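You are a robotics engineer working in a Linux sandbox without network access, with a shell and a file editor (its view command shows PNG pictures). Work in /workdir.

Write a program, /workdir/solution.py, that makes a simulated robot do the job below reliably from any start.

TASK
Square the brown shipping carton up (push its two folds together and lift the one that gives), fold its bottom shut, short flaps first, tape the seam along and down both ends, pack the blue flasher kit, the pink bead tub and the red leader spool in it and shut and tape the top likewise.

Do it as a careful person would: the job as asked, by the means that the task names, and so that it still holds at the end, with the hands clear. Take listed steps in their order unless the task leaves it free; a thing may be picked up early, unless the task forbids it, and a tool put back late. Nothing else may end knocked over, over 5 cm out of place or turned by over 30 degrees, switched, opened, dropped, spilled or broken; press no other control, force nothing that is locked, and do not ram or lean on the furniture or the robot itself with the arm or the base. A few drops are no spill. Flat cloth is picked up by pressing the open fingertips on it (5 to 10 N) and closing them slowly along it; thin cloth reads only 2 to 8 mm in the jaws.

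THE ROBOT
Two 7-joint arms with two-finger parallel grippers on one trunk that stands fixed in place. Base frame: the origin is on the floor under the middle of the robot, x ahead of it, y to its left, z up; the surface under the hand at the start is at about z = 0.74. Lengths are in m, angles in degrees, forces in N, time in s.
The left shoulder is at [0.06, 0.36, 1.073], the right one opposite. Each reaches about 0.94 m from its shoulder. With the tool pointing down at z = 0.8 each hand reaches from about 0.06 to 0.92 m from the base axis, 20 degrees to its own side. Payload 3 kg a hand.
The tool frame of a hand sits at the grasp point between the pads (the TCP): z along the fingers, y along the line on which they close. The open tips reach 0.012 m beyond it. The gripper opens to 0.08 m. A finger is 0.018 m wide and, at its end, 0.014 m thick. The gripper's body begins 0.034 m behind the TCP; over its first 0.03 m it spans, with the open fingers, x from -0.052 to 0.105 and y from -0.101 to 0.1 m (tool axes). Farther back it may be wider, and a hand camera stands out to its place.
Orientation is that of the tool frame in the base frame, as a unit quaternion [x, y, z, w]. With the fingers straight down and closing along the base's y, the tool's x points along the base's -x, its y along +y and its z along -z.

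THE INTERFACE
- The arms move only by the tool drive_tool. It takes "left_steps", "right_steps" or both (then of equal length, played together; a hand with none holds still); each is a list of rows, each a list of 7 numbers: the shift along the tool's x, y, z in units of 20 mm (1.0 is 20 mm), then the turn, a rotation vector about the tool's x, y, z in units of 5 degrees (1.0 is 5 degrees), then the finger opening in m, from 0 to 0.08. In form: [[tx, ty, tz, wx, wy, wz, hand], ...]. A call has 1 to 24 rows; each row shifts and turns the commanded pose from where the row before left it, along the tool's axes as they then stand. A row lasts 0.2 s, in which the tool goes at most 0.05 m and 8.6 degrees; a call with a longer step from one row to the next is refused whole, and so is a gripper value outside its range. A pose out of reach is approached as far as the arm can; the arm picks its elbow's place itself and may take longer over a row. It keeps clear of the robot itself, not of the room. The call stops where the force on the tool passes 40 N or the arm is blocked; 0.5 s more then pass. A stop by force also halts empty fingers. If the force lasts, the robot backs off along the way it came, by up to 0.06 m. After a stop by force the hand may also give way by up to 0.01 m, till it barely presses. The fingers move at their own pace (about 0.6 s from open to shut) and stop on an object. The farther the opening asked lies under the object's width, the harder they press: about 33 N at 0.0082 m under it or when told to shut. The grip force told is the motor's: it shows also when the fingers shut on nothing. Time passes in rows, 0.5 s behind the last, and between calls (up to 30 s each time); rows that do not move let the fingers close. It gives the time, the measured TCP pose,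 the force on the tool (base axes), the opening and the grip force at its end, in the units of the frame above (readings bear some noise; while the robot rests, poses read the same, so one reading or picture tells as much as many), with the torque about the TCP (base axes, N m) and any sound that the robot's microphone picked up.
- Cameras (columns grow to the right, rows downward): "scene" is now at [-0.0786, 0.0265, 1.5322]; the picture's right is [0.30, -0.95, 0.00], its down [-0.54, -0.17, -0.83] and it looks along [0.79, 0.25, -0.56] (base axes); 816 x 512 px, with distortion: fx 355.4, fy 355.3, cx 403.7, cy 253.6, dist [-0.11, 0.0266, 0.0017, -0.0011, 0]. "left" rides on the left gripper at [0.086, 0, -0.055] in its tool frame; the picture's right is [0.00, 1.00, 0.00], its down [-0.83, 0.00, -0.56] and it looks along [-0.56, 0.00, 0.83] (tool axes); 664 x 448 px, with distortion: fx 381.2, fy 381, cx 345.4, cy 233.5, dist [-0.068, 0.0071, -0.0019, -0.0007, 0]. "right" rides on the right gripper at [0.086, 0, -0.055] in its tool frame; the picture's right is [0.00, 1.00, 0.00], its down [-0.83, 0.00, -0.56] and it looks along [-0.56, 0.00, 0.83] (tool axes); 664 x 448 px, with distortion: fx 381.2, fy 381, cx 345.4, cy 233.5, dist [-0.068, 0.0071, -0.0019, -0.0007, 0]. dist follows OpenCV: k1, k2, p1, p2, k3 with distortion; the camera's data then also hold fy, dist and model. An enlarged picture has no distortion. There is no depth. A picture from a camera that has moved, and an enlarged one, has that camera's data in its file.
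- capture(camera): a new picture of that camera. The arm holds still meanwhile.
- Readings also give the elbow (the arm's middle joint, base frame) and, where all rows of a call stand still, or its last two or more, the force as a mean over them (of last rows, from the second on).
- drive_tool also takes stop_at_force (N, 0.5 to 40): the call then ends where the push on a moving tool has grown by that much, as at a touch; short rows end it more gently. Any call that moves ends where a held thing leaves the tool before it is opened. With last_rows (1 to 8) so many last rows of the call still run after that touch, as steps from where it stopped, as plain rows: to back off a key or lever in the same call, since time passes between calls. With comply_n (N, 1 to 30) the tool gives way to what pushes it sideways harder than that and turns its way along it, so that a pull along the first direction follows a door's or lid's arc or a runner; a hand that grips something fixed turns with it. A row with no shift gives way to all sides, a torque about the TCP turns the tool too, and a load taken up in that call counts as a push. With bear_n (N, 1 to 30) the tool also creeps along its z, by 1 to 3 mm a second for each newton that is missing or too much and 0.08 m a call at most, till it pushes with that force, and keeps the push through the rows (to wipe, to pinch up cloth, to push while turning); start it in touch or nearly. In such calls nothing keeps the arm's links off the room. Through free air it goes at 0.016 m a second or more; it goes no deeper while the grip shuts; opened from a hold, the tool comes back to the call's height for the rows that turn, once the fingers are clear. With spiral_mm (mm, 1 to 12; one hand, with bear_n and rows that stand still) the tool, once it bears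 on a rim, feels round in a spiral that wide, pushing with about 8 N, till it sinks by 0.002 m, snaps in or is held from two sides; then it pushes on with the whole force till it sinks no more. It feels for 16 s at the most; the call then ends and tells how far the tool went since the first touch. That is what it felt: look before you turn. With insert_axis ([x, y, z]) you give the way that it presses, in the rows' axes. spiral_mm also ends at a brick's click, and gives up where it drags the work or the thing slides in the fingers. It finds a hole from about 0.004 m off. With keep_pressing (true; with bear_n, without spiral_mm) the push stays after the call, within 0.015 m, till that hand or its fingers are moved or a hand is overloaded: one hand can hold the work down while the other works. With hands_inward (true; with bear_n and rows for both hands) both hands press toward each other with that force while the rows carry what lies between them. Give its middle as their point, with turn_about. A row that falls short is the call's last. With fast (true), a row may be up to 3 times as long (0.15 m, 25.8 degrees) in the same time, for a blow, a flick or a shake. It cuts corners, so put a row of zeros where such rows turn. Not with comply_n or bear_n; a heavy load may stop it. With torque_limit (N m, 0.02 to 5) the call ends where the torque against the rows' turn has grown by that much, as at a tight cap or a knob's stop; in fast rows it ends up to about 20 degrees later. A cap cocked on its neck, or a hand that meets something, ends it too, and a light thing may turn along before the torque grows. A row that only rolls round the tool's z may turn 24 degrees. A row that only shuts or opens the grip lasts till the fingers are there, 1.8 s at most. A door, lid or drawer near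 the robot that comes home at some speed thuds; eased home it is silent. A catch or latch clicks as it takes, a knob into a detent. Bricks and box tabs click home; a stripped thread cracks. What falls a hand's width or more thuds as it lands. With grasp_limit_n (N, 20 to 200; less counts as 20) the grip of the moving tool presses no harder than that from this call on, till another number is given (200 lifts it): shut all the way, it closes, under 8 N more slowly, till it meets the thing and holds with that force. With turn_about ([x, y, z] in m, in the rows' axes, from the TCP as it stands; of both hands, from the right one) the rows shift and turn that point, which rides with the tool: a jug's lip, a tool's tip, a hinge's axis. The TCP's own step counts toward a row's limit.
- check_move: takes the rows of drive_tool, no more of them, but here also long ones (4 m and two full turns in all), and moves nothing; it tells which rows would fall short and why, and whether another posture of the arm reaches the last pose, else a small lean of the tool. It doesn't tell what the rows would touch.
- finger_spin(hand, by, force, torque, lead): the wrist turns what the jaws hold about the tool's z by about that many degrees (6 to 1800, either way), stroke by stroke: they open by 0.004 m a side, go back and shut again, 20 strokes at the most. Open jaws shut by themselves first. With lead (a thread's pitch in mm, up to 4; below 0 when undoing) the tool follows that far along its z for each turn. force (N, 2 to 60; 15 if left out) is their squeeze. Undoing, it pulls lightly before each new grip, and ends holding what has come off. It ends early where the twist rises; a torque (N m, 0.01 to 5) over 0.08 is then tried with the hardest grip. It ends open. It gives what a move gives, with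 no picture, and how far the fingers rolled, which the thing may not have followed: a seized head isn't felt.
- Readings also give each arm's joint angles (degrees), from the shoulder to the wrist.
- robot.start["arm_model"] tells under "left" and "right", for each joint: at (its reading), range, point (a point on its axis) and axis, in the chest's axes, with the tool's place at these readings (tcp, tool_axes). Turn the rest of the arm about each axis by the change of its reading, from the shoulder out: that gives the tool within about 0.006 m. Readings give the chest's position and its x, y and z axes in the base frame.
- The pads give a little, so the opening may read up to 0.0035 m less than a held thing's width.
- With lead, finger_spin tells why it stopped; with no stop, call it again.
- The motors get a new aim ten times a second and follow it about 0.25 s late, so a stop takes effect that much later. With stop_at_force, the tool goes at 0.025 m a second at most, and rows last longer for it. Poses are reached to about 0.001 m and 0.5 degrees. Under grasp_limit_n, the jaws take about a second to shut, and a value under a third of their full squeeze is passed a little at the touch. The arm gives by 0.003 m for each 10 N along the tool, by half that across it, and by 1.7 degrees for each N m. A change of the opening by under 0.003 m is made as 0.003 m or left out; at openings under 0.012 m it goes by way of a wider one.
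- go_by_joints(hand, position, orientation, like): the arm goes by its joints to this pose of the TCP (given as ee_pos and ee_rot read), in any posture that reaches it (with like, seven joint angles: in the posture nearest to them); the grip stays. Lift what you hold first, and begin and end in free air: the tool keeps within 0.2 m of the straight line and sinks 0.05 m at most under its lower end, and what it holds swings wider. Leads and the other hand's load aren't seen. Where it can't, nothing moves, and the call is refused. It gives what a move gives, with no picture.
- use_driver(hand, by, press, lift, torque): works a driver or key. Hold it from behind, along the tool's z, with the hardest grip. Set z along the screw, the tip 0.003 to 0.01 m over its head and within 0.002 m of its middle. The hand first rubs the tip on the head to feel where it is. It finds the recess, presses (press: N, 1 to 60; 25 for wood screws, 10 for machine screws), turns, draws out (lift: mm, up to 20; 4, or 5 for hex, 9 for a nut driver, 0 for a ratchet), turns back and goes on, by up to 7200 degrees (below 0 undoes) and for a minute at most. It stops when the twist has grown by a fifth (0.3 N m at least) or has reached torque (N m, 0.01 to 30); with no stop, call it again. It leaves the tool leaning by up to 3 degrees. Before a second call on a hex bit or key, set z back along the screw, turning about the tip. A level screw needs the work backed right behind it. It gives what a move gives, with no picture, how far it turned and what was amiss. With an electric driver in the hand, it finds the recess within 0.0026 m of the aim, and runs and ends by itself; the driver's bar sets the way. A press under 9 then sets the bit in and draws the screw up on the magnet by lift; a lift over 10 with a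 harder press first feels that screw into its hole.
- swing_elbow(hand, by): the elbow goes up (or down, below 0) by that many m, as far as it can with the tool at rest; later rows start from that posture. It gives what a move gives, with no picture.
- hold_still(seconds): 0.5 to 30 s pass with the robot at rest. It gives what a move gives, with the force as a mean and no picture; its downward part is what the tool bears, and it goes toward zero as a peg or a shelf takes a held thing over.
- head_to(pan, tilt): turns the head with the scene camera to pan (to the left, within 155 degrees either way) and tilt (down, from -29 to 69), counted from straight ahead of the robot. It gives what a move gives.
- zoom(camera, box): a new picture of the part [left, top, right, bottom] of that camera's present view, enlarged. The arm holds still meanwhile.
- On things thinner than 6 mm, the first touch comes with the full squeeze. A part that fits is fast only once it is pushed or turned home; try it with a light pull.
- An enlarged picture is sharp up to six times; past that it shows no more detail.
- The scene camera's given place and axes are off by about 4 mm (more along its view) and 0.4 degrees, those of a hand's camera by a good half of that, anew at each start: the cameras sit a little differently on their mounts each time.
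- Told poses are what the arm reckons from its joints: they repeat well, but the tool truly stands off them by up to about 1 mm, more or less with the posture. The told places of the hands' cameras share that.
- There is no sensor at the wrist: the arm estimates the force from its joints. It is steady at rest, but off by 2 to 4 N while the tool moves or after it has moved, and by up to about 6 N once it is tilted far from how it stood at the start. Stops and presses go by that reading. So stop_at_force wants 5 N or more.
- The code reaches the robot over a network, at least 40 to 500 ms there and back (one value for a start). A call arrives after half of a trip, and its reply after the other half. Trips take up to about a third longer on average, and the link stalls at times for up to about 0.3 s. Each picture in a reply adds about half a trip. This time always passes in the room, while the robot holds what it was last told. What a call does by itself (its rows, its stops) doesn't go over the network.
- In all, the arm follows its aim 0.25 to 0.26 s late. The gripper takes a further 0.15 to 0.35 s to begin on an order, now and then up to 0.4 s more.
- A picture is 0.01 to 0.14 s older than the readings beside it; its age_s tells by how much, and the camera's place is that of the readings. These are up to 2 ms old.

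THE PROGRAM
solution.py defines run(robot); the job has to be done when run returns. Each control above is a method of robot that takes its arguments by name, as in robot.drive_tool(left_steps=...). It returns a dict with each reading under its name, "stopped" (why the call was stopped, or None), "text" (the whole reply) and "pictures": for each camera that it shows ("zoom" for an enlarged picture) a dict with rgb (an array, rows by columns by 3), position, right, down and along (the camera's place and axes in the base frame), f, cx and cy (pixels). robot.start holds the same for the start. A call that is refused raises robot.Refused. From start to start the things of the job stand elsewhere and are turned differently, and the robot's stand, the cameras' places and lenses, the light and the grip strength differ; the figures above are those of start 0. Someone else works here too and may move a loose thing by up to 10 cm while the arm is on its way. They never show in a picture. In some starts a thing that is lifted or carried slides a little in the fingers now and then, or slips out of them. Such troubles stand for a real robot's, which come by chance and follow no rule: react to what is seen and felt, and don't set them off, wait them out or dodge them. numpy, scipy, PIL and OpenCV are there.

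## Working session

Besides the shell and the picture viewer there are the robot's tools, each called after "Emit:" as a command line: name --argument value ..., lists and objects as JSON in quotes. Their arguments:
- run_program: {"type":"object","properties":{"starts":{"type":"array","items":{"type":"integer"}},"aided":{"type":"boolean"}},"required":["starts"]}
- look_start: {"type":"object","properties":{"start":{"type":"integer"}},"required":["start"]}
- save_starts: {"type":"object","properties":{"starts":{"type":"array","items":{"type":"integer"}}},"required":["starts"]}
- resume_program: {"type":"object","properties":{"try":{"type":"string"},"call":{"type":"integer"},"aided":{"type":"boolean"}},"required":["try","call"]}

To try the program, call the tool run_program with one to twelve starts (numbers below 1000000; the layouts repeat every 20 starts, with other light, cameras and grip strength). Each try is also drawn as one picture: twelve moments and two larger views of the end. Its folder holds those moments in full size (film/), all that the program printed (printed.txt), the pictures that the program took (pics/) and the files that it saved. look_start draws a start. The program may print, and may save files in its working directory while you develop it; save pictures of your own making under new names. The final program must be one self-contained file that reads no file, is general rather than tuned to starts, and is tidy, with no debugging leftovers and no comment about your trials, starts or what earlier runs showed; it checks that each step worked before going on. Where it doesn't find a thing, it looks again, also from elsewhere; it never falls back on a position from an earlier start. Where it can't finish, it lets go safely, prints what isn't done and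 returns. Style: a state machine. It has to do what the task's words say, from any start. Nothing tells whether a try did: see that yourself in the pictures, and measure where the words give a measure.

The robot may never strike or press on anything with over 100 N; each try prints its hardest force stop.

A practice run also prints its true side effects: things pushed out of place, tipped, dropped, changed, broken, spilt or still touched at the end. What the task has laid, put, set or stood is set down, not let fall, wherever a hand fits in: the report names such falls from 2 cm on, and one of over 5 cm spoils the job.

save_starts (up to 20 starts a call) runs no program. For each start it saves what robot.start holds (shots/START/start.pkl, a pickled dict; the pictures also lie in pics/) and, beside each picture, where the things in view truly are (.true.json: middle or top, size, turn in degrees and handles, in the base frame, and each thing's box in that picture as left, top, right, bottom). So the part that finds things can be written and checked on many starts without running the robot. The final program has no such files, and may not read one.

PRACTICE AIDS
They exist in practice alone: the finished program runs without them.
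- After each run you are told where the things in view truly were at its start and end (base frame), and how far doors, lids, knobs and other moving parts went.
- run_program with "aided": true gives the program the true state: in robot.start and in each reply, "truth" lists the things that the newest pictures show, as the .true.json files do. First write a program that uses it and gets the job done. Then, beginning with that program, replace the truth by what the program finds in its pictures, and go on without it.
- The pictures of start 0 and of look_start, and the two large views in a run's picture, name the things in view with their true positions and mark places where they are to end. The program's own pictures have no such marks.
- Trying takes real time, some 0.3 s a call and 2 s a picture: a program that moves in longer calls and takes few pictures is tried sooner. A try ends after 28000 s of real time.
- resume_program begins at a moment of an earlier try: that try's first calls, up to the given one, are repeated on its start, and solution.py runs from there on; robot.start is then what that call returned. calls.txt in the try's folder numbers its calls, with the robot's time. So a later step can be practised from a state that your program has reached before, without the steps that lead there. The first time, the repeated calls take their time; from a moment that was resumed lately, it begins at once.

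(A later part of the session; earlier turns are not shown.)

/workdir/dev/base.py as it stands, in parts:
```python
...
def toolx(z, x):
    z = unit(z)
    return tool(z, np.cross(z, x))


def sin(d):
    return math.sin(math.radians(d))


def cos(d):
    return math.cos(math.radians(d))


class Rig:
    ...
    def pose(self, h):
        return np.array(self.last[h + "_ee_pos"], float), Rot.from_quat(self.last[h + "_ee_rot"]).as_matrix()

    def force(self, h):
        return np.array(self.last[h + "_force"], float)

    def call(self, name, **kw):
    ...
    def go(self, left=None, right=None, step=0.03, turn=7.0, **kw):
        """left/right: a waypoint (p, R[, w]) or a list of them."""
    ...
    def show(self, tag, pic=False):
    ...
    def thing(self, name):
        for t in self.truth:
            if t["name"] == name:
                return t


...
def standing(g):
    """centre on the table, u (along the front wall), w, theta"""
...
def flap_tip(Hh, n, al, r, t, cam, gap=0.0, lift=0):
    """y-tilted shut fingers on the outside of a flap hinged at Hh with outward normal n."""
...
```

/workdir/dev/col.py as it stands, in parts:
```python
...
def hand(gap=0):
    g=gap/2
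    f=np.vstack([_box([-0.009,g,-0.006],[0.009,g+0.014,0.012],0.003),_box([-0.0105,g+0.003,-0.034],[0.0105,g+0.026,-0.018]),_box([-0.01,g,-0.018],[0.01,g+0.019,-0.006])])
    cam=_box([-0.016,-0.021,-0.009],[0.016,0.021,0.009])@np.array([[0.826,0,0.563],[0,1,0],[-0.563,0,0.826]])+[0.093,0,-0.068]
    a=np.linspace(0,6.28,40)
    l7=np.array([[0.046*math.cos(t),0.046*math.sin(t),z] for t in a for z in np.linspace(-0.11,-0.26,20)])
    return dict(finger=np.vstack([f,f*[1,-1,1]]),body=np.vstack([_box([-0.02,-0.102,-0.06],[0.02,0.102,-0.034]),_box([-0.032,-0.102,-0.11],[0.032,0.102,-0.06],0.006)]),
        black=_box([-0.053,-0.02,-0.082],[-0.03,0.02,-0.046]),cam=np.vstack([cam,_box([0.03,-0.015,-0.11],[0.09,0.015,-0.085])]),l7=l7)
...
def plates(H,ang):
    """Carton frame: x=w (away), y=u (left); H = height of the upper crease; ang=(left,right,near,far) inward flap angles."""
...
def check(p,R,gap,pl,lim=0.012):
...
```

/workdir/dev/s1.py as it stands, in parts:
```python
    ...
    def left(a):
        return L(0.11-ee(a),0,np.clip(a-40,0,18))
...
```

Emit:
resume_program --try "034_start0" --call 64 --aided true

```text
start 0: the program ran to its end; ended at 155 s after 24 calls; force stops 3, the hardest at 49 N; side effects: order box left bottom is still touched; order box right bottom is still touched; picture: runs/035_start0/film.png
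truly, at the start (base frame, m): brown shipping carton middle [0.587, -0.047, 0.742], turned -85.0 degrees; blue flasher kit middle [0.748, 0.19, 0.755], turned 27.0 degrees; brown shipping carton inside top [0.543, -0.051, 0.818], turned -85.0 degrees; pink bead tub middle [0.622, 0.13, 0.757], turned -90.0 degrees; red leader spool middle [0.499, 0.186, 0.756], turned -101.0 degrees; brown shipping carton back wall middle [0.6, -0.196, 0.751], turned to 178.0 degrees (shut 90.0, open 0.0); brown shipping carton back bottom flap middle [0.512, -0.204, 0.751], turned to 0.0 degrees (shut 90.0, open 0.0); brown shipping carton back top flap middle [0.689, -0.189, 0.751], turned to 0.0 degrees (shut 90.0, open 0.0); brown shipping carton front bottom flap middle [0.499, -0.055, 0.742], turned to 0.0 degrees (shut 90.0, open 0.0); brown shipping carton left wall middle [0.584, -0.012, 0.748], turned to 2.0 degrees (shut 90.0, open 0.0); brown shipping carton left bottom flap middle [0.5, -0.019, 0.748], turned to 0.0 degrees (shut 90.0, open 0.0); brown shipping carton front top flap middle [0.676, -0.039, 0.742], turned to 0.0 degrees (shut 90.0, open 0.0); brown shipping carton left top flap middle [0.669, -0.005, 0.748], turned to 0.0 degrees (shut 90.0, open 0.0); red tape gun middle [0.625, -0.404, 0.769], turned 8.0 degrees; carton leaflet middle [0.955, -0.16, 0.873], turned -99.0 degrees
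truly, at the end (base frame, m): brown shipping carton middle [0.435, -0.097, 0.866], turned -81.0 degrees; blue flasher kit middle [0.748, 0.19, 0.755], turned 27.0 degrees; brown shipping carton inside top [0.511, -0.085, 0.911], turned -81.0 degrees; pink bead tub middle [0.622, 0.13, 0.757], turned -90.0 degrees; red leader spool middle [0.499, 0.186, 0.756], turned -101.0 degrees; brown shipping carton right bottom flap middle [0.524, -0.162, 0.923], turned to 75.4 degrees (shut 90.0, open 0.0); brown shipping carton left bottom flap middle [0.499, -0.013, 0.927], turned to 68.5 degrees (shut 90.0, open 0.0); brown shipping carton left wall middle [0.495, 0.022, 0.866], turned to 87.5 degrees (shut 90.0, open 0.0); brown shipping carton right wall middle [0.528, -0.199, 0.866], turned to 87.5 degrees (shut 90.0, open 0.0); brown shipping carton back bottom flap middle [0.589, -0.08, 0.955], turned to -1.1 degrees (shut 90.0, open 0.0); brown shipping carton front bottom flap middle [0.434, -0.097, 0.955], turned to -1.3 degrees (shut 90.0, open 0.0); brown shipping carton back wall middle [0.588, -0.08, 0.866], turned to 92.5 degrees (shut 90.0, open 0.0); brown shipping carton left top flap middle [0.495, 0.022, 0.781], turned to 0.0 degrees (shut 90.0, open 0.0); brown shipping carton right top flap middle [0.528, -0.199, 0.781], turned to -0.0 degrees (shut 90.0, open 0.0); brown shipping carton back top flap middle [0.584, -0.081, 0.778], turned to 5.8 degrees (shut 90.0, open 0.0); brown shipping carton front top flap middle [0.433, -0.097, 0.778], turned to -2.8 degrees (shut 90.0, open 0.0)
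truly, parts that move: brown shipping carton back wall turns from 90 (shut) to 0 (open) degrees: 178 at the start, 92.5 to 178 on the way, 92.5 at the end; brown shipping carton back bottom flap turns from 90 (shut) to 0 (open) degrees: 0 at the start, -7.4 to 0 on the way, -1.1 at the end; brown shipping carton back top flap turns from 90 (shut) to 0 (open) degrees: 0 at the start, -0.4 to 5.8 on the way, 5.8 at the end; brown shipping carton front bottom flap turns from 90 (shut) to 0 (open) degrees: 0 at the start, -7.7 to 0 on the way, -1.3 at the end; brown shipping carton left wall turns from 90 (shut) to 0 (open) degrees: 2 at the start, 2 to 87.5 on the way, 87.5 at the end; brown shipping carton left bottom flap turns from 90 (shut) to 0 (open) degrees: 0 at the start, 0 to 68.5 on the way, 68.5 at the end; brown shipping carton front top flap turns from 90 (shut) to 0 (open) degrees: 0 at the start, -2.8 to 1.8 on the way, -2.8 at the end; brown shipping carton left top flap turns from 90 (shut) to 0 (open) degrees: 0 at the start, 0 to 0 on the way, 0 at the end
[1] free: FL [ 0.6  0.7 -0.9] FR [-1.2 -0.4 -0.5] | C[0.427, -0.085, 0.866] y-84 t90 bbf=0 btf=0 bw=99 fbf=0 ftf=1 lbf=0 ltf=0 lw=81 rbf=-0 rtf=-0 rw=81
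[ 0.504  -0.0885  0.74  ] [-0.1045  0.9945  0.    ] 81.1
[3] pre: FL [1.1 1.9 1.4] FR [-0.2 -0.5  1.8] | C[0.427, -0.085, 0.866] y-84 t90 bbf=0 btf=0 bw=99 fbf=0 ftf=1 lbf=0 ltf=0 lw=81 rbf=-0 rtf=-0 rw=81
[5] at 30: FL [1.4 9.6 0.2] FR [ 0.  -6.9  1. ] | C[0.428, -0.087, 0.868] y-84 t90 bbf=-2 btf=0 bw=98 fbf=-1 ftf=1 lbf=26 ltf=0 lw=82 rbf=27 rtf=-0 rw=82
[7] rel: FL [1.3 2.3 1.3] FR [-0.6  0.7  0.5] | C[0.427, -0.087, 0.866] y-84 t90 bbf=-2 btf=0 bw=99 fbf=-1 ftf=1 lbf=10 ltf=0 lw=81 rbf=10 rtf=-0 rw=81
[9] at 60: FL [-0.5 13.4  5.3] FR [ -0.2 -11.9   6.2] | C[0.429, -0.089, 0.866] y-83 t90 bbf=-4 btf=1 bw=98 fbf=-5 ftf=1 lbf=46 ltf=0 lw=82 rbf=45 rtf=-0 rw=82
[11] rel: FL [0.5 1.6 0.5] FR [0.  0.5 0.5] | C[0.427, -0.089, 0.866] y-83 t90 bbf=-2 btf=1 bw=97 fbf=-2 ftf=1 lbf=22 ltf=0 lw=83 rbf=21 rtf=-0 rw=83
[13] at 90: FL [ 1.5 18.1 23.4] FR [ -2.5 -16.   16.6] | C[0.43, -0.089, 0.866] y-83 t90 bbf=-7 btf=3 bw=98 fbf=-8 ftf=-1 lbf=57 ltf=0 lw=82 rbf=56 rtf=-0 rw=82
[15] rel: FL [2.3 2.2 1.6] FR [-0.3  0.6  0.3] | C[0.427, -0.091, 0.866] y-83 t90 bbf=-2 btf=1 bw=96 fbf=-2 ftf=1 lbf=29 ltf=0 lw=84 rbf=28 rtf=-0 rw=84
  stopped: stopped in row 16 (left hand): the force on the tool passed its limit at 40 N (the readings are from after the stop); the commanded pose is now the measured one []
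[17] at 110: FL [ 3.9 -2.3 14.1] FR [-2.  -0.5  6.8] | C[0.433, -0.096, 0.866] y-82 t90 bbf=-2 btf=4 bw=94 fbf=-2 ftf=-2 lbf=64 ltf=0 lw=86 rbf=62 rtf=-0 rw=86
[20] rel: FL [1.2 1.9 1.4] FR [ 0.1 -1.1 -0.3] | C[0.427, -0.095, 0.866] y-82 t90 bbf=-2 btf=-0 bw=93 fbf=-2 ftf=2 lbf=37 ltf=0 lw=87 rbf=36 rtf=-0 rw=87
  stopped: stopped in row 14 (left hand): the force on the tool passed its limit at 44 N (the readings are from after the stop); the commanded pose is now the measured one []
[22] at 125: FL [ 0.8  5.3 11.9] FR [ 2.3 -2.1  7.6] | C[0.433, -0.095, 0.866] y-81 t90 bbf=-1 btf=4 bw=93 fbf=-1 ftf=-2 lbf=66 ltf=0 lw=87 rbf=68 rtf=-0 rw=87
  stopped: stopped in row 2 (left hand): the force on the tool passed its limit at 49 N (the readings are from after the stop); the commanded pose is now the measured one []
[24] rel: FL [ 2.   6.3 11.7] FR [-0.7 -0.5  8.2] | C[0.435, -0.097, 0.866] y-81 t90 bbf=-1 btf=6 bw=92 fbf=-1 ftf=-3 lbf=68 ltf=0 lw=88 rbf=75 rtf=-0 rw=88
```

```bash
cd /workdir; cat > dev/e3.py <<'E'
def run(robot):
    g = Rig(robot)
    g.show('free',True)
    C,u,w,th=standing(g); print(C,u,th)
    H=C+0.1735*Z
    def both(al,lift=0):
        r=np.interp(al,[60,90,115],[0.06,0.042,0.034]); t=np.interp(al,[60,90,115],[45,55,45])
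        return dict(left=flap_tip(H+0.1117*u-0.006*w,u,al,r,t,-w,0,lift),right=flap_tip(H-0.1117*u+0.006*w,-u,al,r,t,-w,0,lift))
    def arc(a0,a1,lift=0):
        ps=[both(a,lift=lift) for a in np.linspace(a0,a1,int(abs(a1-a0)/5)+2)[1:]]
        return g.go(left=[p['left'] for p in ps],right=[p['right'] for p in ps])
    b=both(0,0.03); g.go(**{h:(p+0.08*Z,R,0) for h,(p,R,_) in b.items()}); g.go(**both(0,0.01)); g.show('pre')
    a0=0
    for a in (20,40,60,80,100,120):
        r=arc(a0,a); g.show(f'at {a}',True)
        if r['stopped']: break
        a0=a
        if a in (60,100,120):
            a0=max(0,a-85); arc(a,a0,0.003); g.show('rel',True)
E
cat dev/base.py dev/e3.py > solution.py
```

```text
(no output)
```

Emit:
resume_program --try "034_start0" --call 64 --aided true

```text
start 0: the program ran to its end; ended at 153 s after 21 calls; force stops 0; side effects: none; picture: runs/036_start0/film.png
truly, at the start (base frame, m): brown shipping carton middle [0.587, -0.047, 0.742], turned -85.0 degrees; blue flasher kit middle [0.748, 0.19, 0.755], turned 27.0 degrees; brown shipping carton inside top [0.543, -0.051, 0.818], turned -85.0 degrees; pink bead tub middle [0.622, 0.13, 0.757], turned -90.0 degrees; red leader spool middle [0.499, 0.186, 0.756], turned -101.0 degrees; brown shipping carton back wall middle [0.6, -0.196, 0.751], turned to 178.0 degrees (shut 90.0, open 0.0); brown shipping carton back bottom flap middle [0.512, -0.204, 0.751], turned to 0.0 degrees (shut 90.0, open 0.0); brown shipping carton back top flap middle [0.689, -0.189, 0.751], turned to 0.0 degrees (shut 90.0, open 0.0); brown shipping carton front bottom flap middle [0.499, -0.055, 0.742], turned to 0.0 degrees (shut 90.0, open 0.0); brown shipping carton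 left wall middle [0.584, -0.012, 0.748], turned to 2.0 degrees (shut 90.0, open 0.0); brown shipping carton left bottom flap middle [0.5, -0.019, 0.748], turned to 0.0 degrees (shut 90.0, open 0.0); brown shipping carton front top flap middle [0.676, -0.039, 0.742], turned to 0.0 degrees (shut 90.0, open 0.0); brown shipping carton left top flap middle [0.669, -0.005, 0.748], turned to 0.0 degrees (shut 90.0, open 0.0); red tape gun middle [0.625, -0.404, 0.769], turned 8.0 degrees; carton leaflet middle [0.955, -0.16, 0.873], turned -99.0 degrees
truly, at the end (base frame, m): brown shipping carton middle [0.428, -0.096, 0.866], turned -84.0 degrees; blue flasher kit middle [0.748, 0.19, 0.755], turned 27.0 degrees; pink bead tub middle [0.622, 0.13, 0.757], turned -90.0 degrees; red leader spool middle [0.499, 0.186, 0.756], turned -101.0 degrees; brown shipping carton right bottom flap middle [0.513, -0.167, 0.933], turned to 59.4 degrees (shut 90.0, open 0.0); brown shipping carton left bottom flap middle [0.497, -0.011, 0.932], turned to 61.4 degrees (shut 90.0, open 0.0); brown shipping carton left wall middle [0.494, 0.023, 0.866], turned to 89.6 degrees (shut 90.0, open 0.0); brown shipping carton right wall middle [0.516, -0.2, 0.866], turned to 89.6 degrees (shut 90.0, open 0.0); brown shipping carton front bottom flap middle [0.429, -0.096, 0.955], turned to 0.7 degrees (shut 90.0, open 0.0); brown shipping carton back bottom flap middle [0.581, -0.081, 0.955], turned to 0.0 degrees (shut 90.0, open 0.0); brown shipping carton back wall middle [0.581, -0.081, 0.866], turned to 90.4 degrees (shut 90.0, open 0.0); brown shipping carton left top flap middle [0.494, 0.023, 0.782], turned to 0.0 degrees (shut 90.0, open 0.0); brown shipping carton right top flap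 middle [0.516, -0.2, 0.782], turned to -0.0 degrees (shut 90.0, open 0.0); brown shipping carton front top flap middle [0.429, -0.096, 0.778], turned to 0.9 degrees (shut 90.0, open 0.0); brown shipping carton back top flap middle [0.581, -0.081, 0.778], turned to 0.8 degrees (shut 90.0, open 0.0); red tape gun middle [0.625, -0.405, 0.769], turned 7.0 degrees
truly, parts that move: brown shipping carton back wall turns from 90 (shut) to 0 (open) degrees: 178 at the start, 89.6 to 178 on the way, 90.4 at the end; brown shipping carton back bottom flap turns from 90 (shut) to 0 (open) degrees: 0 at the start, 0 to 0 on the way, 0 at the end; brown shipping carton back top flap turns from 90 (shut) to 0 (open) degrees: 0 at the start, 0 to 0.8 on the way, 0.8 at the end; brown shipping carton front bottom flap turns from 90 (shut) to 0 (open) degrees: 0 at the start, 0 to 0.7 on the way, 0.7 at the end; brown shipping carton left wall turns from 90 (shut) to 0 (open) degrees: 2 at the start, 2 to 90.4 on the way, 89.6 at the end; brown shipping carton left bottom flap turns from 90 (shut) to 0 (open) degrees: 0 at the start, 0 to 115.9 on the way, 61.4 at the end; brown shipping carton front top flap turns from 90 (shut) to 0 (open) degrees: 0 at the start, 0 to 1.5 on the way, 0.9 at the end; brown shipping carton left top flap turns from 90 (shut) to 0 (open) degrees: 0 at the start, 0 to 0 on the way, 0 at the end
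[1] free: FL [ 0.6  0.7 -0.9] FR [-1.2 -0.4 -0.5] | C[0.427, -0.085, 0.866] y-84 t90 bbf=0 bw=99 fbf=0 ftf=1 lbf=0 ltf=0 lw=81 rbf=-0 rtf=-0 rw=81
[ 0.504  -0.0885  0.74  ] [-0.1045  0.9945  0.    ] 81.1
[3] pre: FL [1.  2.3 1.4] FR [-0.1 -0.2  1.8] | C[0.427, -0.085, 0.866] y-84 t90 bbf=0 btf=0 bw=99 fbf=0 ftf=1 lbf=0 ltf=0 lw=81 rbf=-0 rtf=-0 rw=81
[5] at 20: FL [ 1.5  6.9 -1.1] FR [ 0.4 -4.   0.7] | C[0.428, -0.098, 0.869] y-84 t90 bbf=0 btf=0 bw=90 fbf=0 ftf=1 lbf=19 ltf=0 lw=90 rbf=20 rtf=-0 rw=90
[7] at 40: FL [0.7 6.3 1.6] FR [ 1.7 -3.2  0.5] | C[0.428, -0.098, 0.866] y-84 t90 bbf=0 btf=0 bw=90 fbf=0 ftf=1 lbf=38 ltf=0 lw=90 rbf=40 rtf=-0 rw=90
[9] at 60: FL [1.9 6.  5.5] FR [-0.1 -3.8  1.7] | C[0.429, -0.099, 0.866] y-84 t90 bbf=0 btf=0 bw=90 fbf=0 ftf=1 lbf=57 ltf=0 lw=90 rbf=58 rtf=-0 rw=90
[11] rel: FL [1.9 1.  0.8] FR [ 1.7  0.8 -2. ] | C[0.428, -0.099, 0.866] y-84 t90 bbf=0 btf=0 bw=90 fbf=0 ftf=1 lbf=27 ltf=0 lw=90 rbf=28 rtf=-0 rw=90
[13] at 80: FL [ 1.9 -1.1  7.1] FR [0.6 2.3 4. ] | C[0.428, -0.098, 0.866] y-84 t90 bbf=0 btf=0 bw=90 fbf=1 ftf=2 lbf=76 ltf=0 lw=90 rbf=76 rtf=-0 rw=90
[15] at 100: FL [ 1.4 -4.2  4.1] FR [0.8 3.3 3.4] | C[0.428, -0.098, 0.866] y-84 t90 bbf=0 btf=0 bw=90 fbf=1 ftf=1 lbf=96 ltf=0 lw=90 rbf=94 rtf=-0 rw=90
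[17] rel: FL [1.6 1.  0.7] FR [-1.   2.2 -1.1] | C[0.428, -0.098, 0.866] y-84 t90 bbf=0 btf=1 bw=90 fbf=1 ftf=1 lbf=50 ltf=0 lw=90 rbf=49 rtf=-0 rw=90
[19] at 120: FL [ 3.3 -3.2  5.5] FR [1.2 4.2 1.3] | C[0.428, -0.097, 0.866] y-84 t90 bbf=0 btf=0 bw=90 fbf=1 ftf=1 lbf=116 ltf=0 lw=90 rbf=112 rtf=-0 rw=90
[21] rel: FL [0.5 1.4 1. ] FR [-0.1 -0.3 -0.2] | C[0.428, -0.096, 0.866] y-84 t90 bbf=0 btf=1 bw=90 fbf=1 ftf=1 lbf=61 ltf=0 lw=90 rbf=59 rtf=-0 rw=90
```

```bash
cd /workdir; tail -5 runs/036_start0/calls.txt; cat > dev/e3.py <<'E'
def run(robot):
    g = Rig(robot)
    g.show('free',True)
    C,u,w,th=standing(g)
    H=C+0.1735*Z
    def both(al,lift=0):
        r=np.interp(al,[60,90,115,150],[0.06,0.042,0.034,0.03]); t=np.interp(al,[60,90,115,150],[45,55,45,30])
        return dict(left=flap_tip(H+0.1117*u,u,al,r,t,-w,0,lift),right=flap_tip(H-0.1117*u,-u,al,r,t,-w,0,lift))
    def arc(a0,a1,lift=0,**kw):
        ps=[both(a,lift=lift) for a in np.linspace(a0,a1,int(abs(a1-a0)/5)+2)[1:]]
        return g.go(left=[p['left'] for p in ps],right=[p['right'] for p in ps],**kw)
    arc(35,120); g.show('120',True); g.call('hold_still',seconds=25); g.show('held')
    arc(120,45,0.003); g.show('rel',True)
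    arc(45,130); g.show('130',True); arc(130,145); g.show('145',True)
    arc(145,45,0.003); g.show('rel',True)
    g.go(left=(g.cmd['left'][0]+0.08*Z,None),right=(g.cmd['right'][0]+0.08*Z,None))
    H=C+0.1775*Z
    def lg(be,s,up=0,lift=0):
        R=toolx(-Z*cos(35)-s*u*sin(35),s*u); n=-s*w
        e=Z*cos(be)-n*sin(be); nn=n*cos(be)+Z*sin(be)
        return H+n*0.0767+e*0.062+nn*(0.0018+lift)+n*0.014+s*u*0.01+up*Z-R@np.array([0,0,0.012]),R,0
    g.go(left=[lg(0,1,0.06,0.01),lg(0,1,0,0.01)],right=[lg(0,-1,0.06,0.01),lg(0,-1,0,0.01)])
    for be in (5,10,15,20):
        r=g.go(left=lg(be,1),right=lg(be,-1),step=0.003); g.show(f'long {be}',True)
        if r['stopped']: break
    g.go(left=lg(0,1,0,0.01),right=lg(0,-1,0,0.01)); g.show('rel',True)
    g.go(left=lg(0,1,0.1,0.01),right=lg(0,-1,0.1,0.01))
    L=lambda d:(np.array([0.5,d/2,1.12]),toolx(-Z,Y)); R=lambda d:(np.array([0.5,-d/2,1.12]),toolx(-Z,-Y))
    for d in (0.3,0.22,0.19,0.17,0.15,0.13):
        r=g.go(left=L(d),right=R(d),step=0.01 if d<0.3 else 0.03); print(d,g.pose('left')[0],g.pose('right')[0],g.force('left'),[l for l in r['text'].split('\n') if 'clear' in l or 'itself' in l])
        if r['stopped']: break
E
cat dev/base.py dev/e3.py > solution.py
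```

```text
81 141.4 s capture
82 146.9 s drive_tool
83 147.4 s capture
84 152.1 s drive_tool
85 152.4 s capture
```

Emit:
resume_program --try "036_start0" --call 85 --aided true

```text
start 0: the program ran to its end; ended at 234 s after 31 calls; force stops 0; side effects: none; picture: runs/037_start0/film.png
truly, at the start (base frame, m): brown shipping carton middle [0.587, -0.047, 0.742], turned -85.0 degrees; blue flasher kit middle [0.748, 0.19, 0.755], turned 27.0 degrees; brown shipping carton inside top [0.543, -0.051, 0.818], turned -85.0 degrees; pink bead tub middle [0.622, 0.13, 0.757], turned -90.0 degrees; red leader spool middle [0.499, 0.186, 0.756], turned -101.0 degrees; brown shipping carton back wall middle [0.6, -0.196, 0.751], turned to 178.0 degrees (shut 90.0, open 0.0); brown shipping carton back bottom flap middle [0.512, -0.204, 0.751], turned to 0.0 degrees (shut 90.0, open 0.0); brown shipping carton back top flap middle [0.689, -0.189, 0.751], turned to 0.0 degrees (shut 90.0, open 0.0); brown shipping carton front bottom flap middle [0.499, -0.055, 0.742], turned to 0.0 degrees (shut 90.0, open 0.0); brown shipping carton left wall middle [0.584, -0.012, 0.748], turned to 2.0 degrees (shut 90.0, open 0.0); brown shipping carton left bottom flap middle [0.5, -0.019, 0.748], turned to 0.0 degrees (shut 90.0, open 0.0); brown shipping carton front top flap middle [0.676, -0.039, 0.742], turned to 0.0 degrees (shut 90.0, open 0.0); brown shipping carton left top flap middle [0.669, -0.005, 0.748], turned to 0.0 degrees (shut 90.0, open 0.0); red tape gun middle [0.625, -0.404, 0.769], turned 8.0 degrees; carton leaflet middle [0.955, -0.16, 0.873], turned -99.0 degrees
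truly, at the end (base frame, m): brown shipping carton middle [0.428, -0.092, 0.866], turned -88.0 degrees; blue flasher kit middle [0.748, 0.19, 0.755], turned 27.0 degrees; brown shipping carton inside top [0.505, -0.089, 0.911], turned -88.0 degrees; pink bead tub middle [0.622, 0.13, 0.757], turned -90.0 degrees; red leader spool middle [0.499, 0.186, 0.756], turned -101.0 degrees; brown shipping carton front bottom flap middle [0.429, -0.092, 0.955], turned to 1.2 degrees (shut 90.0, open 0.0); brown shipping carton back bottom flap middle [0.581, -0.085, 0.955], turned to 1.3 degrees (shut 90.0, open 0.0); brown shipping carton left bottom flap middle [0.503, -0.014, 0.922], turned to 76.2 degrees (shut 90.0, open 0.0); brown shipping carton right bottom flap middle [0.507, -0.163, 0.922], turned to 76.2 degrees (shut 90.0, open 0.0); brown shipping carton left wall middle [0.502, 0.023, 0.866], turned to 90.6 degrees (shut 90.0, open 0.0); brown shipping carton back wall middle [0.582, -0.085, 0.866], turned to 89.4 degrees (shut 90.0, open 0.0); brown shipping carton left top flap middle [0.502, 0.023, 0.782], turned to 0.0 degrees (shut 90.0, open 0.0); brown shipping carton front top flap middle [0.428, -0.092, 0.778], turned to 0.3 degrees (shut 90.0, open 0.0); brown shipping carton back top flap middle [0.581, -0.085, 0.778], turned to 1.1 degrees (shut 90.0, open 0.0)
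truly, parts that move: brown shipping carton back wall turns from 90 (shut) to 0 (open) degrees: 178 at the start, 89.4 to 178 on the way, 89.4 at the end; brown shipping carton back bottom flap turns from 90 (shut) to 0 (open) degrees: 0 at the start, 0 to 12.2 on the way, 1.3 at the end; brown shipping carton back top flap turns from 90 (shut) to 0 (open) degrees: 0 at the start, 0 to 1.2 on the way, 1.1 at the end; brown shipping carton front bottom flap turns from 90 (shut) to 0 (open) degrees: 0 at the start, 0 to 12.3 on the way, 1.2 at the end; brown shipping carton left wall turns from 90 (shut) to 0 (open) degrees: 2 at the start, 2 to 90.6 on the way, 90.6 at the end; brown shipping carton left bottom flap turns from 90 (shut) to 0 (open) degrees: 0 at the start, 0 to 133 on the way, 76.2 at the end; brown shipping carton front top flap turns from 90 (shut) to 0 (open) degrees: 0 at the start, 0 to 1.5 on the way, 0.3 at the end; brown shipping carton left top flap turns from 90 (shut) to 0 (open) degrees: 0 at the start, 0 to 0 on the way, 0 at the end
[1] free: FL [0.6 1.5 0.9] FR [ 0.6  0.1 -0.2] | C[0.428, -0.096, 0.866] y-84 t90 bbf=0 btf=1 bw=90 fbf=1 ftf=1 lbf=61 ltf=0 lw=90 rbf=59 rtf=-0 rw=90
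[3] 120: FL [ 3.6 -2.3  5. ] FR [-1.5  5.6  3.3] | C[0.428, -0.096, 0.866] y-84 t90 bbf=0 btf=1 bw=91 fbf=1 ftf=1 lbf=114 ltf=0 lw=89 rbf=114 rtf=-0 rw=89
[4] held: FL [ 3.3 -2.2  5.3] FR [-1.   5.7  3. ] | C[0.428, -0.096, 0.866] y-84 t90 bbf=0 btf=1 bw=91 fbf=1 ftf=1 lbf=114 ltf=0 lw=89 rbf=114 rtf=-0 rw=89
[6] rel: FL [ 2.3  1.  -0.1] FR [ 0.2  0.7 -1.8] | C[0.428, -0.095, 0.866] y-84 t90 bbf=0 btf=1 bw=91 fbf=1 ftf=1 lbf=68 ltf=0 lw=89 rbf=68 rtf=-0 rw=89
[8] 130: FL [ 0.5 -2.5  3.4] FR [-1.   3.   1.6] | C[0.427, -0.095, 0.866] y-84 t90 bbf=0 btf=1 bw=92 fbf=1 ftf=2 lbf=124 ltf=0 lw=88 rbf=123 rtf=-0 rw=88
[10] 145: FL [ 2.4 -9.4  8.4] FR [-0.6  9.9  6.1] | C[0.428, -0.095, 0.866] y-84 t90 bbf=0 btf=1 bw=92 fbf=1 ftf=1 lbf=133 ltf=0 lw=88 rbf=133 rtf=-0 rw=88
[12] rel: FL [1.5 0.9 1.9] FR [ 0.4 -1.2 -0.9] | C[0.428, -0.095, 0.866] y-84 t90 bbf=0 btf=1 bw=92 fbf=1 ftf=1 lbf=76 ltf=0 lw=88 rbf=76 rtf=-0 rw=88
[16] long 5: FL [-0.2 -0.2  3. ] FR [ 0.7 -1.   2.9] | C[0.428, -0.094, 0.866] y-85 t90 bbf=6 btf=1 bw=91 fbf=6 ftf=1 lbf=76 ltf=0 lw=89 rbf=76 rtf=-0 rw=89
[18] long 10: FL [-1.7  1.2  3.5] FR [1.9 0.7 1.7] | C[0.428, -0.093, 0.866] y-86 t90 bbf=9 btf=1 bw=91 fbf=9 ftf=1 lbf=76 ltf=0 lw=89 rbf=76 rtf=-0 rw=89
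[20] long 15: FL [-5.8  0.3  4.9] FR [5.9 1.9 3.1] | C[0.428, -0.093, 0.866] y-87 t90 bbf=12 btf=1 bw=90 fbf=12 ftf=0 lbf=76 ltf=0 lw=90 rbf=76 rtf=-0 rw=90
[22] long 20: FL [-17.9   2.7   9.9] FR [17.1 -0.7  1.6] | C[0.428, -0.093, 0.866] y-88 t90 bbf=12 btf=1 bw=90 fbf=12 ftf=0 lbf=76 ltf=0 lw=90 rbf=76 rtf=-0 rw=90
[24] rel: FL [1.9 1.9 0.6] FR [-0.2  0.  -0.6] | C[0.428, -0.092, 0.866] y-88 t90 bbf=1 btf=1 bw=89 fbf=1 ftf=0 lbf=76 ltf=0 lw=91 rbf=76 rtf=-0 rw=91
0.3 [0.4987 0.1491 1.1201] [ 0.4996 -0.1492  1.1207] [1.  0.7 0.2] []
0.22 [0.4985 0.1097 1.12  ] [ 0.4992 -0.1094  1.1202] [ 1.1  0.1 -0.1] []
0.19 [0.4986 0.0949 1.1205] [ 0.499  -0.0947  1.1205] [ 0.5  0.4 -0.8] []
0.17 [0.4986 0.0854 1.1202] [ 0.4991 -0.0842  1.1209] [0.6 1.  0.1] []
0.15 [0.499  0.0754 1.12  ] [ 0.4991 -0.074   1.1205] [ 0.4  0.8 -0.1] []
0.13 [0.4985 0.0651 1.12  ] [ 0.4993 -0.0637  1.1206] [ 0.7  0.6 -0.9] []
```

```bash
cd /workdir; cat > dev/e3.py <<'E'
def run(robot):
    g = Rig(robot)
    g.show('free',True)
    C,u,w,th=standing(g)
    H=C+0.1735*Z
    def both(al,lift=0):
        r=np.interp(al,[60,90,115,150],[0.06,0.042,0.034,0.03]); t=np.interp(al,[60,90,115,150],[45,55,45,30])
        return dict(left=flap_tip(H+0.1117*u,u,al,r,t,-w,0,lift),right=flap_tip(H-0.1117*u,-u,al,r,t,-w,0,lift))
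    def arc(a0,a1,lift=0,**kw):
        ps=[both(a,lift=lift) for a in np.linspace(a0,a1,int(abs(a1-a0)/5)+2)[1:]]
        return g.go(left=[p['left'] for p in ps],right=[p['right'] for p in ps],**kw)
    def A(): return [g.thing('brown shipping carton %s bottom flap'%s)['now'] for s in ('left','right')]
    for T,top in ((10,143),(20,143),(30,143),(60,143),(30,155)):
        arc(50,top); a=A(); t0=g.last['t']
        while T>0: g.call('hold_still',seconds=min(T,30)); T-=30
        f=g.force('left'),g.force('right')
        arc(top,50,0.003); b=A(); g.call('hold_still',seconds=5); print(t0,a,f,b,A())
    g.call('hold_still',seconds=30); print(A())
E
cat dev/base.py dev/e3.py > solution.py
```

```text
(no output)
```

Emit:
resume_program --try "036_start0" --call 85 --aided true

```text
start 0: the program ran to its end; ended at 417 s after 23 calls; force stops 0; side effects: none; picture: runs/038_start0/film.png
truly, at the start (base frame, m): brown shipping carton middle [0.587, -0.047, 0.742], turned -85.0 degrees; blue flasher kit middle [0.748, 0.19, 0.755], turned 27.0 degrees; brown shipping carton inside top [0.543, -0.051, 0.818], turned -85.0 degrees; pink bead tub middle [0.622, 0.13, 0.757], turned -90.0 degrees; red leader spool middle [0.499, 0.186, 0.756], turned -101.0 degrees; brown shipping carton back wall middle [0.6, -0.196, 0.751], turned to 178.0 degrees (shut 90.0, open 0.0); brown shipping carton back bottom flap middle [0.512, -0.204, 0.751], turned to 0.0 degrees (shut 90.0, open 0.0); brown shipping carton back top flap middle [0.689, -0.189, 0.751], turned to 0.0 degrees (shut 90.0, open 0.0); brown shipping carton front bottom flap middle [0.499, -0.055, 0.742], turned to 0.0 degrees (shut 90.0, open 0.0); brown shipping carton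 left wall middle [0.584, -0.012, 0.748], turned to 2.0 degrees (shut 90.0, open 0.0); brown shipping carton left bottom flap middle [0.5, -0.019, 0.748], turned to 0.0 degrees (shut 90.0, open 0.0); brown shipping carton front top flap middle [0.676, -0.039, 0.742], turned to 0.0 degrees (shut 90.0, open 0.0); brown shipping carton left top flap middle [0.669, -0.005, 0.748], turned to 0.0 degrees (shut 90.0, open 0.0); red tape gun middle [0.625, -0.404, 0.769], turned 8.0 degrees; carton leaflet middle [0.955, -0.16, 0.873], turned -99.0 degrees
truly, at the end (base frame, m): brown shipping carton middle [0.43, -0.095, 0.866], turned -84.0 degrees; blue flasher kit middle [0.748, 0.19, 0.755], turned 27.0 degrees; pink bead tub middle [0.622, 0.13, 0.757], turned -90.0 degrees; red leader spool middle [0.499, 0.186, 0.756], turned -101.0 degrees; brown shipping carton right bottom flap middle [0.516, -0.164, 0.919], turned to 81.3 degrees (shut 90.0, open 0.0); brown shipping carton left bottom flap middle [0.497, -0.017, 0.915], turned to 87.1 degrees (shut 90.0, open 0.0); brown shipping carton left wall middle [0.495, 0.021, 0.866], turned to 87.4 degrees (shut 90.0, open 0.0); brown shipping carton back bottom flap middle [0.583, -0.086, 0.955], turned to 0.0 degrees (shut 90.0, open 0.0); brown shipping carton right wall middle [0.518, -0.202, 0.866], turned to 87.4 degrees (shut 90.0, open 0.0); brown shipping carton front bottom flap middle [0.431, -0.095, 0.955], turned to 1.3 degrees (shut 90.0, open 0.0); brown shipping carton back wall middle [0.583, -0.086, 0.866], turned to 92.6 degrees (shut 90.0, open 0.0); brown shipping carton left top flap middle [0.495, 0.021, 0.782], turned to 0.0 degrees (shut 90.0, open 0.0); brown shipping carton right top flap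 middle [0.518, -0.202, 0.782], turned to -0.0 degrees (shut 90.0, open 0.0); brown shipping carton front top flap middle [0.43, -0.095, 0.778], turned to 0.9 degrees (shut 90.0, open 0.0); red tape gun middle [0.625, -0.405, 0.769], turned 7.0 degrees
truly, parts that move: brown shipping carton back wall turns from 90 (shut) to 0 (open) degrees: 178 at the start, 90.4 to 178 on the way, 92.6 at the end; brown shipping carton back bottom flap turns from 90 (shut) to 0 (open) degrees: 0 at the start, 0 to 0 on the way, 0 at the end; brown shipping carton back top flap turns from 90 (shut) to 0 (open) degrees: 0 at the start, 0 to 0 on the way, 0 at the end; brown shipping carton front bottom flap turns from 90 (shut) to 0 (open) degrees: 0 at the start, 0 to 1.3 on the way, 1.3 at the end; brown shipping carton left wall turns from 90 (shut) to 0 (open) degrees: 2 at the start, 2 to 89.6 on the way, 87.4 at the end; brown shipping carton left bottom flap turns from 90 (shut) to 0 (open) degrees: 0 at the start, 0 to 137.5 on the way, 87.1 at the end; brown shipping carton front top flap turns from 90 (shut) to 0 (open) degrees: 0 at the start, 0 to 1.3 on the way, 0.9 at the end; brown shipping carton left top flap turns from 90 (shut) to 0 (open) degrees: 0 at the start, 0 to 0 on the way, 0 at the end
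[1] free: FL [0.6 1.5 0.9] FR [ 0.6  0.1 -0.2] | C[0.428, -0.096, 0.866] y-84 t90 bbf=0 bw=90 fbf=1 ftf=1 lbf=61 ltf=0 lw=90 rbf=59 rtf=-0 rw=90
157.9 [131.5, 131.8] (array([ 3.2, -9.7,  7.4]), array([-2.5, 10.5,  5.4])) [79.2, 79.5] [79.2, 79.5]
184.1 [132.1, 132.1] (array([ 2.5, -6.7,  5.5]), array([-0.2,  7.2,  6.1])) [79.8, 79.8] [79.8, 79.8]
220.2 [132.2, 132.3] (array([ 2.4, -7.4,  8.1]), array([-1.8,  7.7,  5.4])) [87.0, 80.0] [87.0, 80.0]
266.3 [132.8, 131.1] (array([ 2.3, -5.7,  9. ]), array([-0.9,  5.1,  3.6])) [87.1, 80.0] [87.1, 80.0]
344.0 [136.6, 134.1] (array([  2.9, -13.8,  19.1]), array([-1.5, 13.6, 12.6])) [87.1, 81.3] [87.1, 81.3]
[87.1, 81.3]
```

```bash
cd /workdir; cat >> dev/col.py <<'E'
from scipy.spatial import cKDTree
def hh(A,B,lim=0.03):
    s=[]
    for k,P in hand(A[2]).items():
        T=cKDTree(P@A[1].T+A[0])
        for n,Q in hand(B[2]).items():
            d=T.query(Q@B[1].T+B[0])[0].min()
            if d<lim: s.append('%s/%s %.0f'%(k,n,d*1000))
    return ', '.join(s)
E
cat >> dev/base.py <<'E'


def low_point(R, gap=0.0):
    """middle of the lowest edge (or face) of the fingertips, tool frame"""
    sx, sy = [0 if abs(R[2, k]) < 0.02 else -np.sign(R[2, k]) for k in (0, 1)]
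    return np.array([0.009*sx, (gap/2+0.014)*sy, 0.012])


def holder(T, u, a=20, off=-0.012):
    w = np.cross(u, Z)
    R = toolx(-Z*cos(a)-w*sin(a), -w)
    return T+off*w-R@low_point(R), R, 0.08


def edge_press(T, u, n, be, s, along, t=45, dr=0.003, out=0.0, up=0.0):
    """T: top centre at the long flaps' hinge height; n: the flap's outward normal; s: +1 hand from the left."""
    w = np.cross(u, Z)
    R = toolx(-Z*cos(t)-s*u*sin(t), -w)
    e = Z*cos(be)-n*sin(be); nn = n*cos(be)+Z*sin(be)
    Q = T+n*0.0767+e*0.075+nn*0.0018*min(1, be/30)+s*u*along+n*out+Z*(up-dr)
    return Q-R@low_point(R), R, 0.0
E
cat > dev/c1.py <<'E'
from col import *
H=0.1765; T=Z*(H+0.001)
for a,off in ((15,-0.005),(20,-0.012),(25,-0.015),(20,0)):
    Hd=holder(Z*(H-0.005),Y,a,off)
    print(a,off)
    for be in (0,20,35,45,55):
        print('  ',be,check(*Hd,plates(H,(93,93,be,0))),'||',[hh(Hd,edge_press(T,Y,-X,be,-1,al,t)) for al,t in ((0.06,45),(0.075,45),(0.06,55))])
for be in (0,45,90): print(check(*edge_press(T,Y,-X,be,-1,0.06,45),plates(H,(93,93,be,0))),'|',check(*edge_press(T,Y,X,be,1,0.06,45),plates(H,(93,93,90,be))), hh(edge_press(T,Y,-X,90,-1,0.06,45,out=0.012),edge_press(T,Y,X,be,1,0.06,45,out=be/90*0.012)))
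E
cd dev; python c1.py
```

```text
15 -0.005
   0 finger-fL -1, finger-fR -1 || ['body/black 8, cam/finger 19', 'body/black 11', 'body/black 8, cam/finger 23']
   20 finger-fL -1, finger-fR -1 || ['body/finger 17, body/body 8, body/black 1, cam/finger 21, cam/body 29, l7/body 20', 'body/finger 17, body/body 14, body/black 2, l7/body 25', 'body/finger 16, body/body 9, body/black 2, cam/finger 24, l7/body 29']
   35 finger-fL -1, finger-fR -1 || ['finger/finger 21, body/finger 1, body/body 2, body/black 1, cam/body 25, l7/finger 26, l7/body 3', 'finger/finger 23, body/finger 0, body/body 1, body/black 2, l7/body 8', 'finger/finger 21, body/finger 1, body/body 1, body/black 0, l7/body 13']
   45 finger-fL -1, finger-fR -1, body-fN 3 || ['finger/finger 9, body/finger 1, body/body 0, body/black 1, cam/body 21, l7/finger 25, l7/body 1', 'finger/finger 13, body/finger 1, body/body 2, body/black 1, l7/body 1', 'finger/finger 9, body/finger 0, body/body 0, body/black 1, l7/body 5']
   55 finger-fL -1, finger-fR -1, finger-fN 2, body-fN 1 || ['finger/finger 1, body/finger 0, body/body 1, body/black 1, cam/body 16, l7/finger 27, l7/body 1', 'finger/finger 5, body/finger 0, body/body 1, body/black 1, cam/body 26, l7/body 1', 'finger/finger 1, body/finger 0, body/body 1, body/black 1, l7/body 2']
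20 -0.012
   0 finger-fL -1, finger-fR -1 || ['body/black 10, cam/finger 19, cam/body 28', 'body/black 15', 'body/black 10, cam/finger 23']
   20 finger-fL -1, finger-fR -1 || ['body/finger 16, body/body 11, body/black 1, cam/finger 22, cam/body 25, l7/body 28', 'body/finger 16, body/body 16, body/black 2', 'body/finger 16, body/body 9, body/black 1, cam/finger 25']
   35 finger-fL -1, finger-fR -1 || ['finger/finger 19, body/finger 1, body/body 1, body/black 1, cam/body 21, l7/finger 29, l7/body 10', 'finger/finger 21, body/finger 1, body/body 1, body/black 2, l7/body 15', 'finger/finger 19, body/finger 1, body/body 1, body/black 1, l7/body 20']
   45 finger-fL -1, finger-fR -1, finger-fN 11, body-fN 1 || ['finger/finger 8, body/finger 0, body/body 0, body/black 1, cam/body 18, l7/finger 27, l7/body 2', 'finger/finger 12, body/finger 1, body/body 1, body/black 1, cam/body 28, l7/body 5', 'finger/finger 8, body/finger 0, body/body 0, body/black 1, l7/body 9']
   55 finger-fL -1, finger-fR -1, finger-fN 0, body-fN 0 || ['finger/finger 1, body/finger 1, body/body 1, body/black 1, cam/body 13, l7/finger 28, l7/body 1', 'finger/finger 5, body/finger 0, body/body 1, body/black 1, cam/body 23, l7/body 2', 'finger/finger 1, body/finger 0, body/body 1, body/black 1, l7/body 1']
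25 -0.015
   0 finger-fL -1, finger-fR -1, black-fF 10 || ['body/black 16, cam/finger 20, cam/body 25', 'body/black 21', 'body/black 15, cam/finger 23']
   20 finger-fL -1, finger-fR -1, black-fF 10 || ['body/finger 20, body/body 14, body/black 1, cam/finger 24, cam/body 22', 'body/finger 20, body/body 20, body/black 2', 'body/finger 20, body/body 12, body/black 1, cam/finger 26']
   35 finger-fL -1, finger-fR -1, black-fF 10 || ['finger/finger 20, body/finger 3, body/body 1, body/black 1, cam/body 17, l7/body 20', 'finger/finger 22, body/finger 3, body/body 3, body/black 1, cam/body 27, l7/body 26', 'finger/finger 20, body/finger 3, body/body 2, body/black 1']
   45 finger-fL -1, finger-fR -1, body-fN 2, black-fF 10 || ['finger/finger 8, body/finger 0, body/body 1, body/black 0, cam/body 13, l7/body 9', 'finger/finger 12, body/finger 0, body/body 1, body/black 1, cam/body 23, l7/body 14', 'finger/finger 8, body/finger 0, body/body 1, body/black 0, cam/body 29, l7/body 20']
   55 finger-fL -1, finger-fR -1, finger-fN 1, body-fN 1, black-fF 10 || ['finger/finger 1, body/finger 0, body/body 1, body/black 1, cam/body 9, l7/body 2', 'finger/finger 5, body/finger 0, body/body 1, body/black 2, cam/body 19, l7/body 5', 'finger/finger 2, body/finger 1, body/body 1, body/black 1, cam/body 26, l7/body 9']
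20 0
   0 finger-fL -1, finger-fR -1, black-fF 1 || ['body/black 21, cam/finger 19, cam/body 29', 'body/black 25', 'body/black 20, cam/finger 23']
   20 finger-fL -1, finger-fR -1, black-fF 1 || ['body/finger 28, body/body 21, body/black 2, cam/finger 21, cam/body 25', 'body/finger 28, body/body 26, body/black 3', 'body/finger 28, body/body 20, body/black 2, cam/finger 24']
   35 finger-fL -1, finger-fR -1, black-fF 1 || ['finger/finger 28, body/finger 11, body/body 3, body/black 0, cam/finger 29, cam/body 19, l7/body 21', 'finger/finger 30, body/finger 11, body/body 8, body/black 2, cam/body 30, l7/body 26', 'finger/finger 28, body/finger 11, body/body 3, body/black 0, cam/finger 29, l7/body 30']
   45 finger-fL -1, finger-fR -1, body-fN 12, black-fF 1 || ['finger/finger 15, body/finger 1, body/body 1, body/black 1, cam/body 15, l7/body 9', 'finger/finger 18, body/finger 2, body/body 2, body/black 1, cam/body 25, l7/body 14', 'finger/finger 15, body/finger 1, body/body 1, body/black 1, l7/body 19']
   55 finger-fL -1, finger-fR -1, finger-fN 10, body-fN 5, black-fF 1 || ['finger/finger 4, body/finger 0, body/body 1, body/black 1, cam/body 10, l7/body 1', 'finger/finger 7, body/finger 1, body/body 1, body/black 1, cam/body 20, l7/body 5', 'finger/finger 4, body/finger 1, body/body 1, body/black 1, cam/body 28, l7/body 9']
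finger-fN -0, body-fN 11 | finger-fF -0, body-fF 11 
finger-fN -1, body-fN 11 | finger-fF -1, body-fF 11 
finger-fR 4, finger-fN -1, body-wR 10, body-fR 10, body-fN 11 | finger-fL 4, finger-fN -1, finger-fF -1, body-wL 10, body-fL 10, body-fN 11, body-fF 11 body/body 21
```

```bash
cd /workdir; python - <<'E'
s=open('dev/base.py').read()
i=s.index('def holder(')
s=s[:i]+'''def holder(T, u, n, a=20, off=0.0):
    """n: outward normal of the long flap that is closed first"""
    R = toolx(-Z*cos(a)+n*sin(a), n)
    return T+off*n-R@low_point(R), R, 0.08


def edge_press(T, u, n, be, along, t=55, dr=0.003, out=0.0, up=0.0):
    """T: top centre at the long flaps' hinge height; n: the flap's outward normal."""
    R = toolx(-Z*cos(t)-n*sin(t), -u)
    e = Z*cos(be)-n*sin(be); nn = n*cos(be)+Z*sin(be)
    Q = T+n*0.0767+e*0.075+nn*0.0018*min(1, be/30)+u*along+n*out+Z*(up-dr)
    return Q-R@low_point(R), R, 0.0


def face_press(T, u, n, be, along, t=55, r=0.066, gap=0.0):
    p, R, _ = flap_tip(T+n*0.0767+u*along, n, be, r, t, -u, 0, gap)
    return p, R, 0.0
'''
open('dev/base.py','w').write(s)
E
cat > dev/c1.py <<'E'
from col import *
H=0.1765; T=Z*(H+0.001)
for a,off in ((20,0.0),(25,0.005),(25,-0.005),(30,0)):
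    Hd=holder(Z*(H-0.005),Y,X,a,off)
    print(a,off)
    for be in (20,35,45):
        print('  ',be,check(*Hd,plates(H,(93,93,0,be))),'||',[hh(Hd,face_press(T,Y,X,be,al,t)) for al,t in ((-0.075,55),(-0.09,55),(-0.09,45))])
for be in (0,45,90): print(check(*face_press(T,Y,X,be,-0.09,55),plates(H,(93,93,0,be))))
E
cd dev; python c1.py
```

```text
20 0.0
   20 finger-fL -1, finger-fR -1, black-fN 1 || ['cam/black 10', 'cam/black 19', 'cam/black 19']
   35 finger-fL -1, finger-fR -1, black-fN 1 || ['body/finger 21, cam/body 22, cam/black 1', 'body/finger 21, cam/black 16', 'body/finger 21, cam/black 16']
   45 finger-fL -1, finger-fR -1, body-fF 12, black-fN 1 || ['finger/finger 28, body/finger 17, cam/body 22, cam/black 1', 'body/finger 17, cam/black 16', 'finger/finger 28, body/finger 13, body/body 18, cam/black 16']
25 0.005
   20 finger-fL -1, finger-fR -1, black-fN 0 || ['cam/black 15', 'cam/black 22', 'cam/black 18']
   35 finger-fL -1, finger-fR -1, black-fN 0 || ['body/finger 23, cam/body 22, cam/black 1', 'body/finger 23, cam/black 16', 'body/finger 23, cam/black 16']
   45 finger-fL -1, finger-fR -1, body-fF 11, black-fN 0 || ['finger/finger 28, body/finger 18, cam/body 22, cam/black 1', 'body/finger 18, cam/black 16', 'finger/finger 27, body/finger 13, body/body 22, cam/black 16']
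25 -0.005
   20 finger-fL -1, finger-fR -1, body-fN 6, black-fN -1 || ['cam/black 25', 'cam/black 29', 'cam/black 24']
   35 finger-fL -1, finger-fR -1, body-fN 6, black-fN -1 || ['cam/body 25, cam/black 7', 'cam/black 18', 'cam/black 16']
   45 finger-fL -1, finger-fR -1, body-fN 6, black-fN -1 || ['body/finger 27, cam/body 22, cam/black 2', 'body/finger 27, cam/black 16', 'body/finger 22, body/body 30, cam/black 16']
30 0
   20 finger-fL -1, finger-fR -1, body-fN 2, black-fN -1 || ['', '', 'cam/black 28']
   35 finger-fL -1, finger-fR -1, body-fN 2, black-fN -1 || ['cam/body 26, cam/black 13', 'cam/black 20', 'cam/black 17']
   45 finger-fL -1, finger-fR -1, body-fN 2, black-fN -1 || ['body/finger 26, cam/body 22, cam/black 7', 'body/finger 26, cam/black 18', 'body/finger 22, cam/black 16']
finger-fF 2
finger-fF 0
finger-fR 5, finger-fF 0, body-wR 4, body-fR 5, body-wF -0, body-fF -0
```

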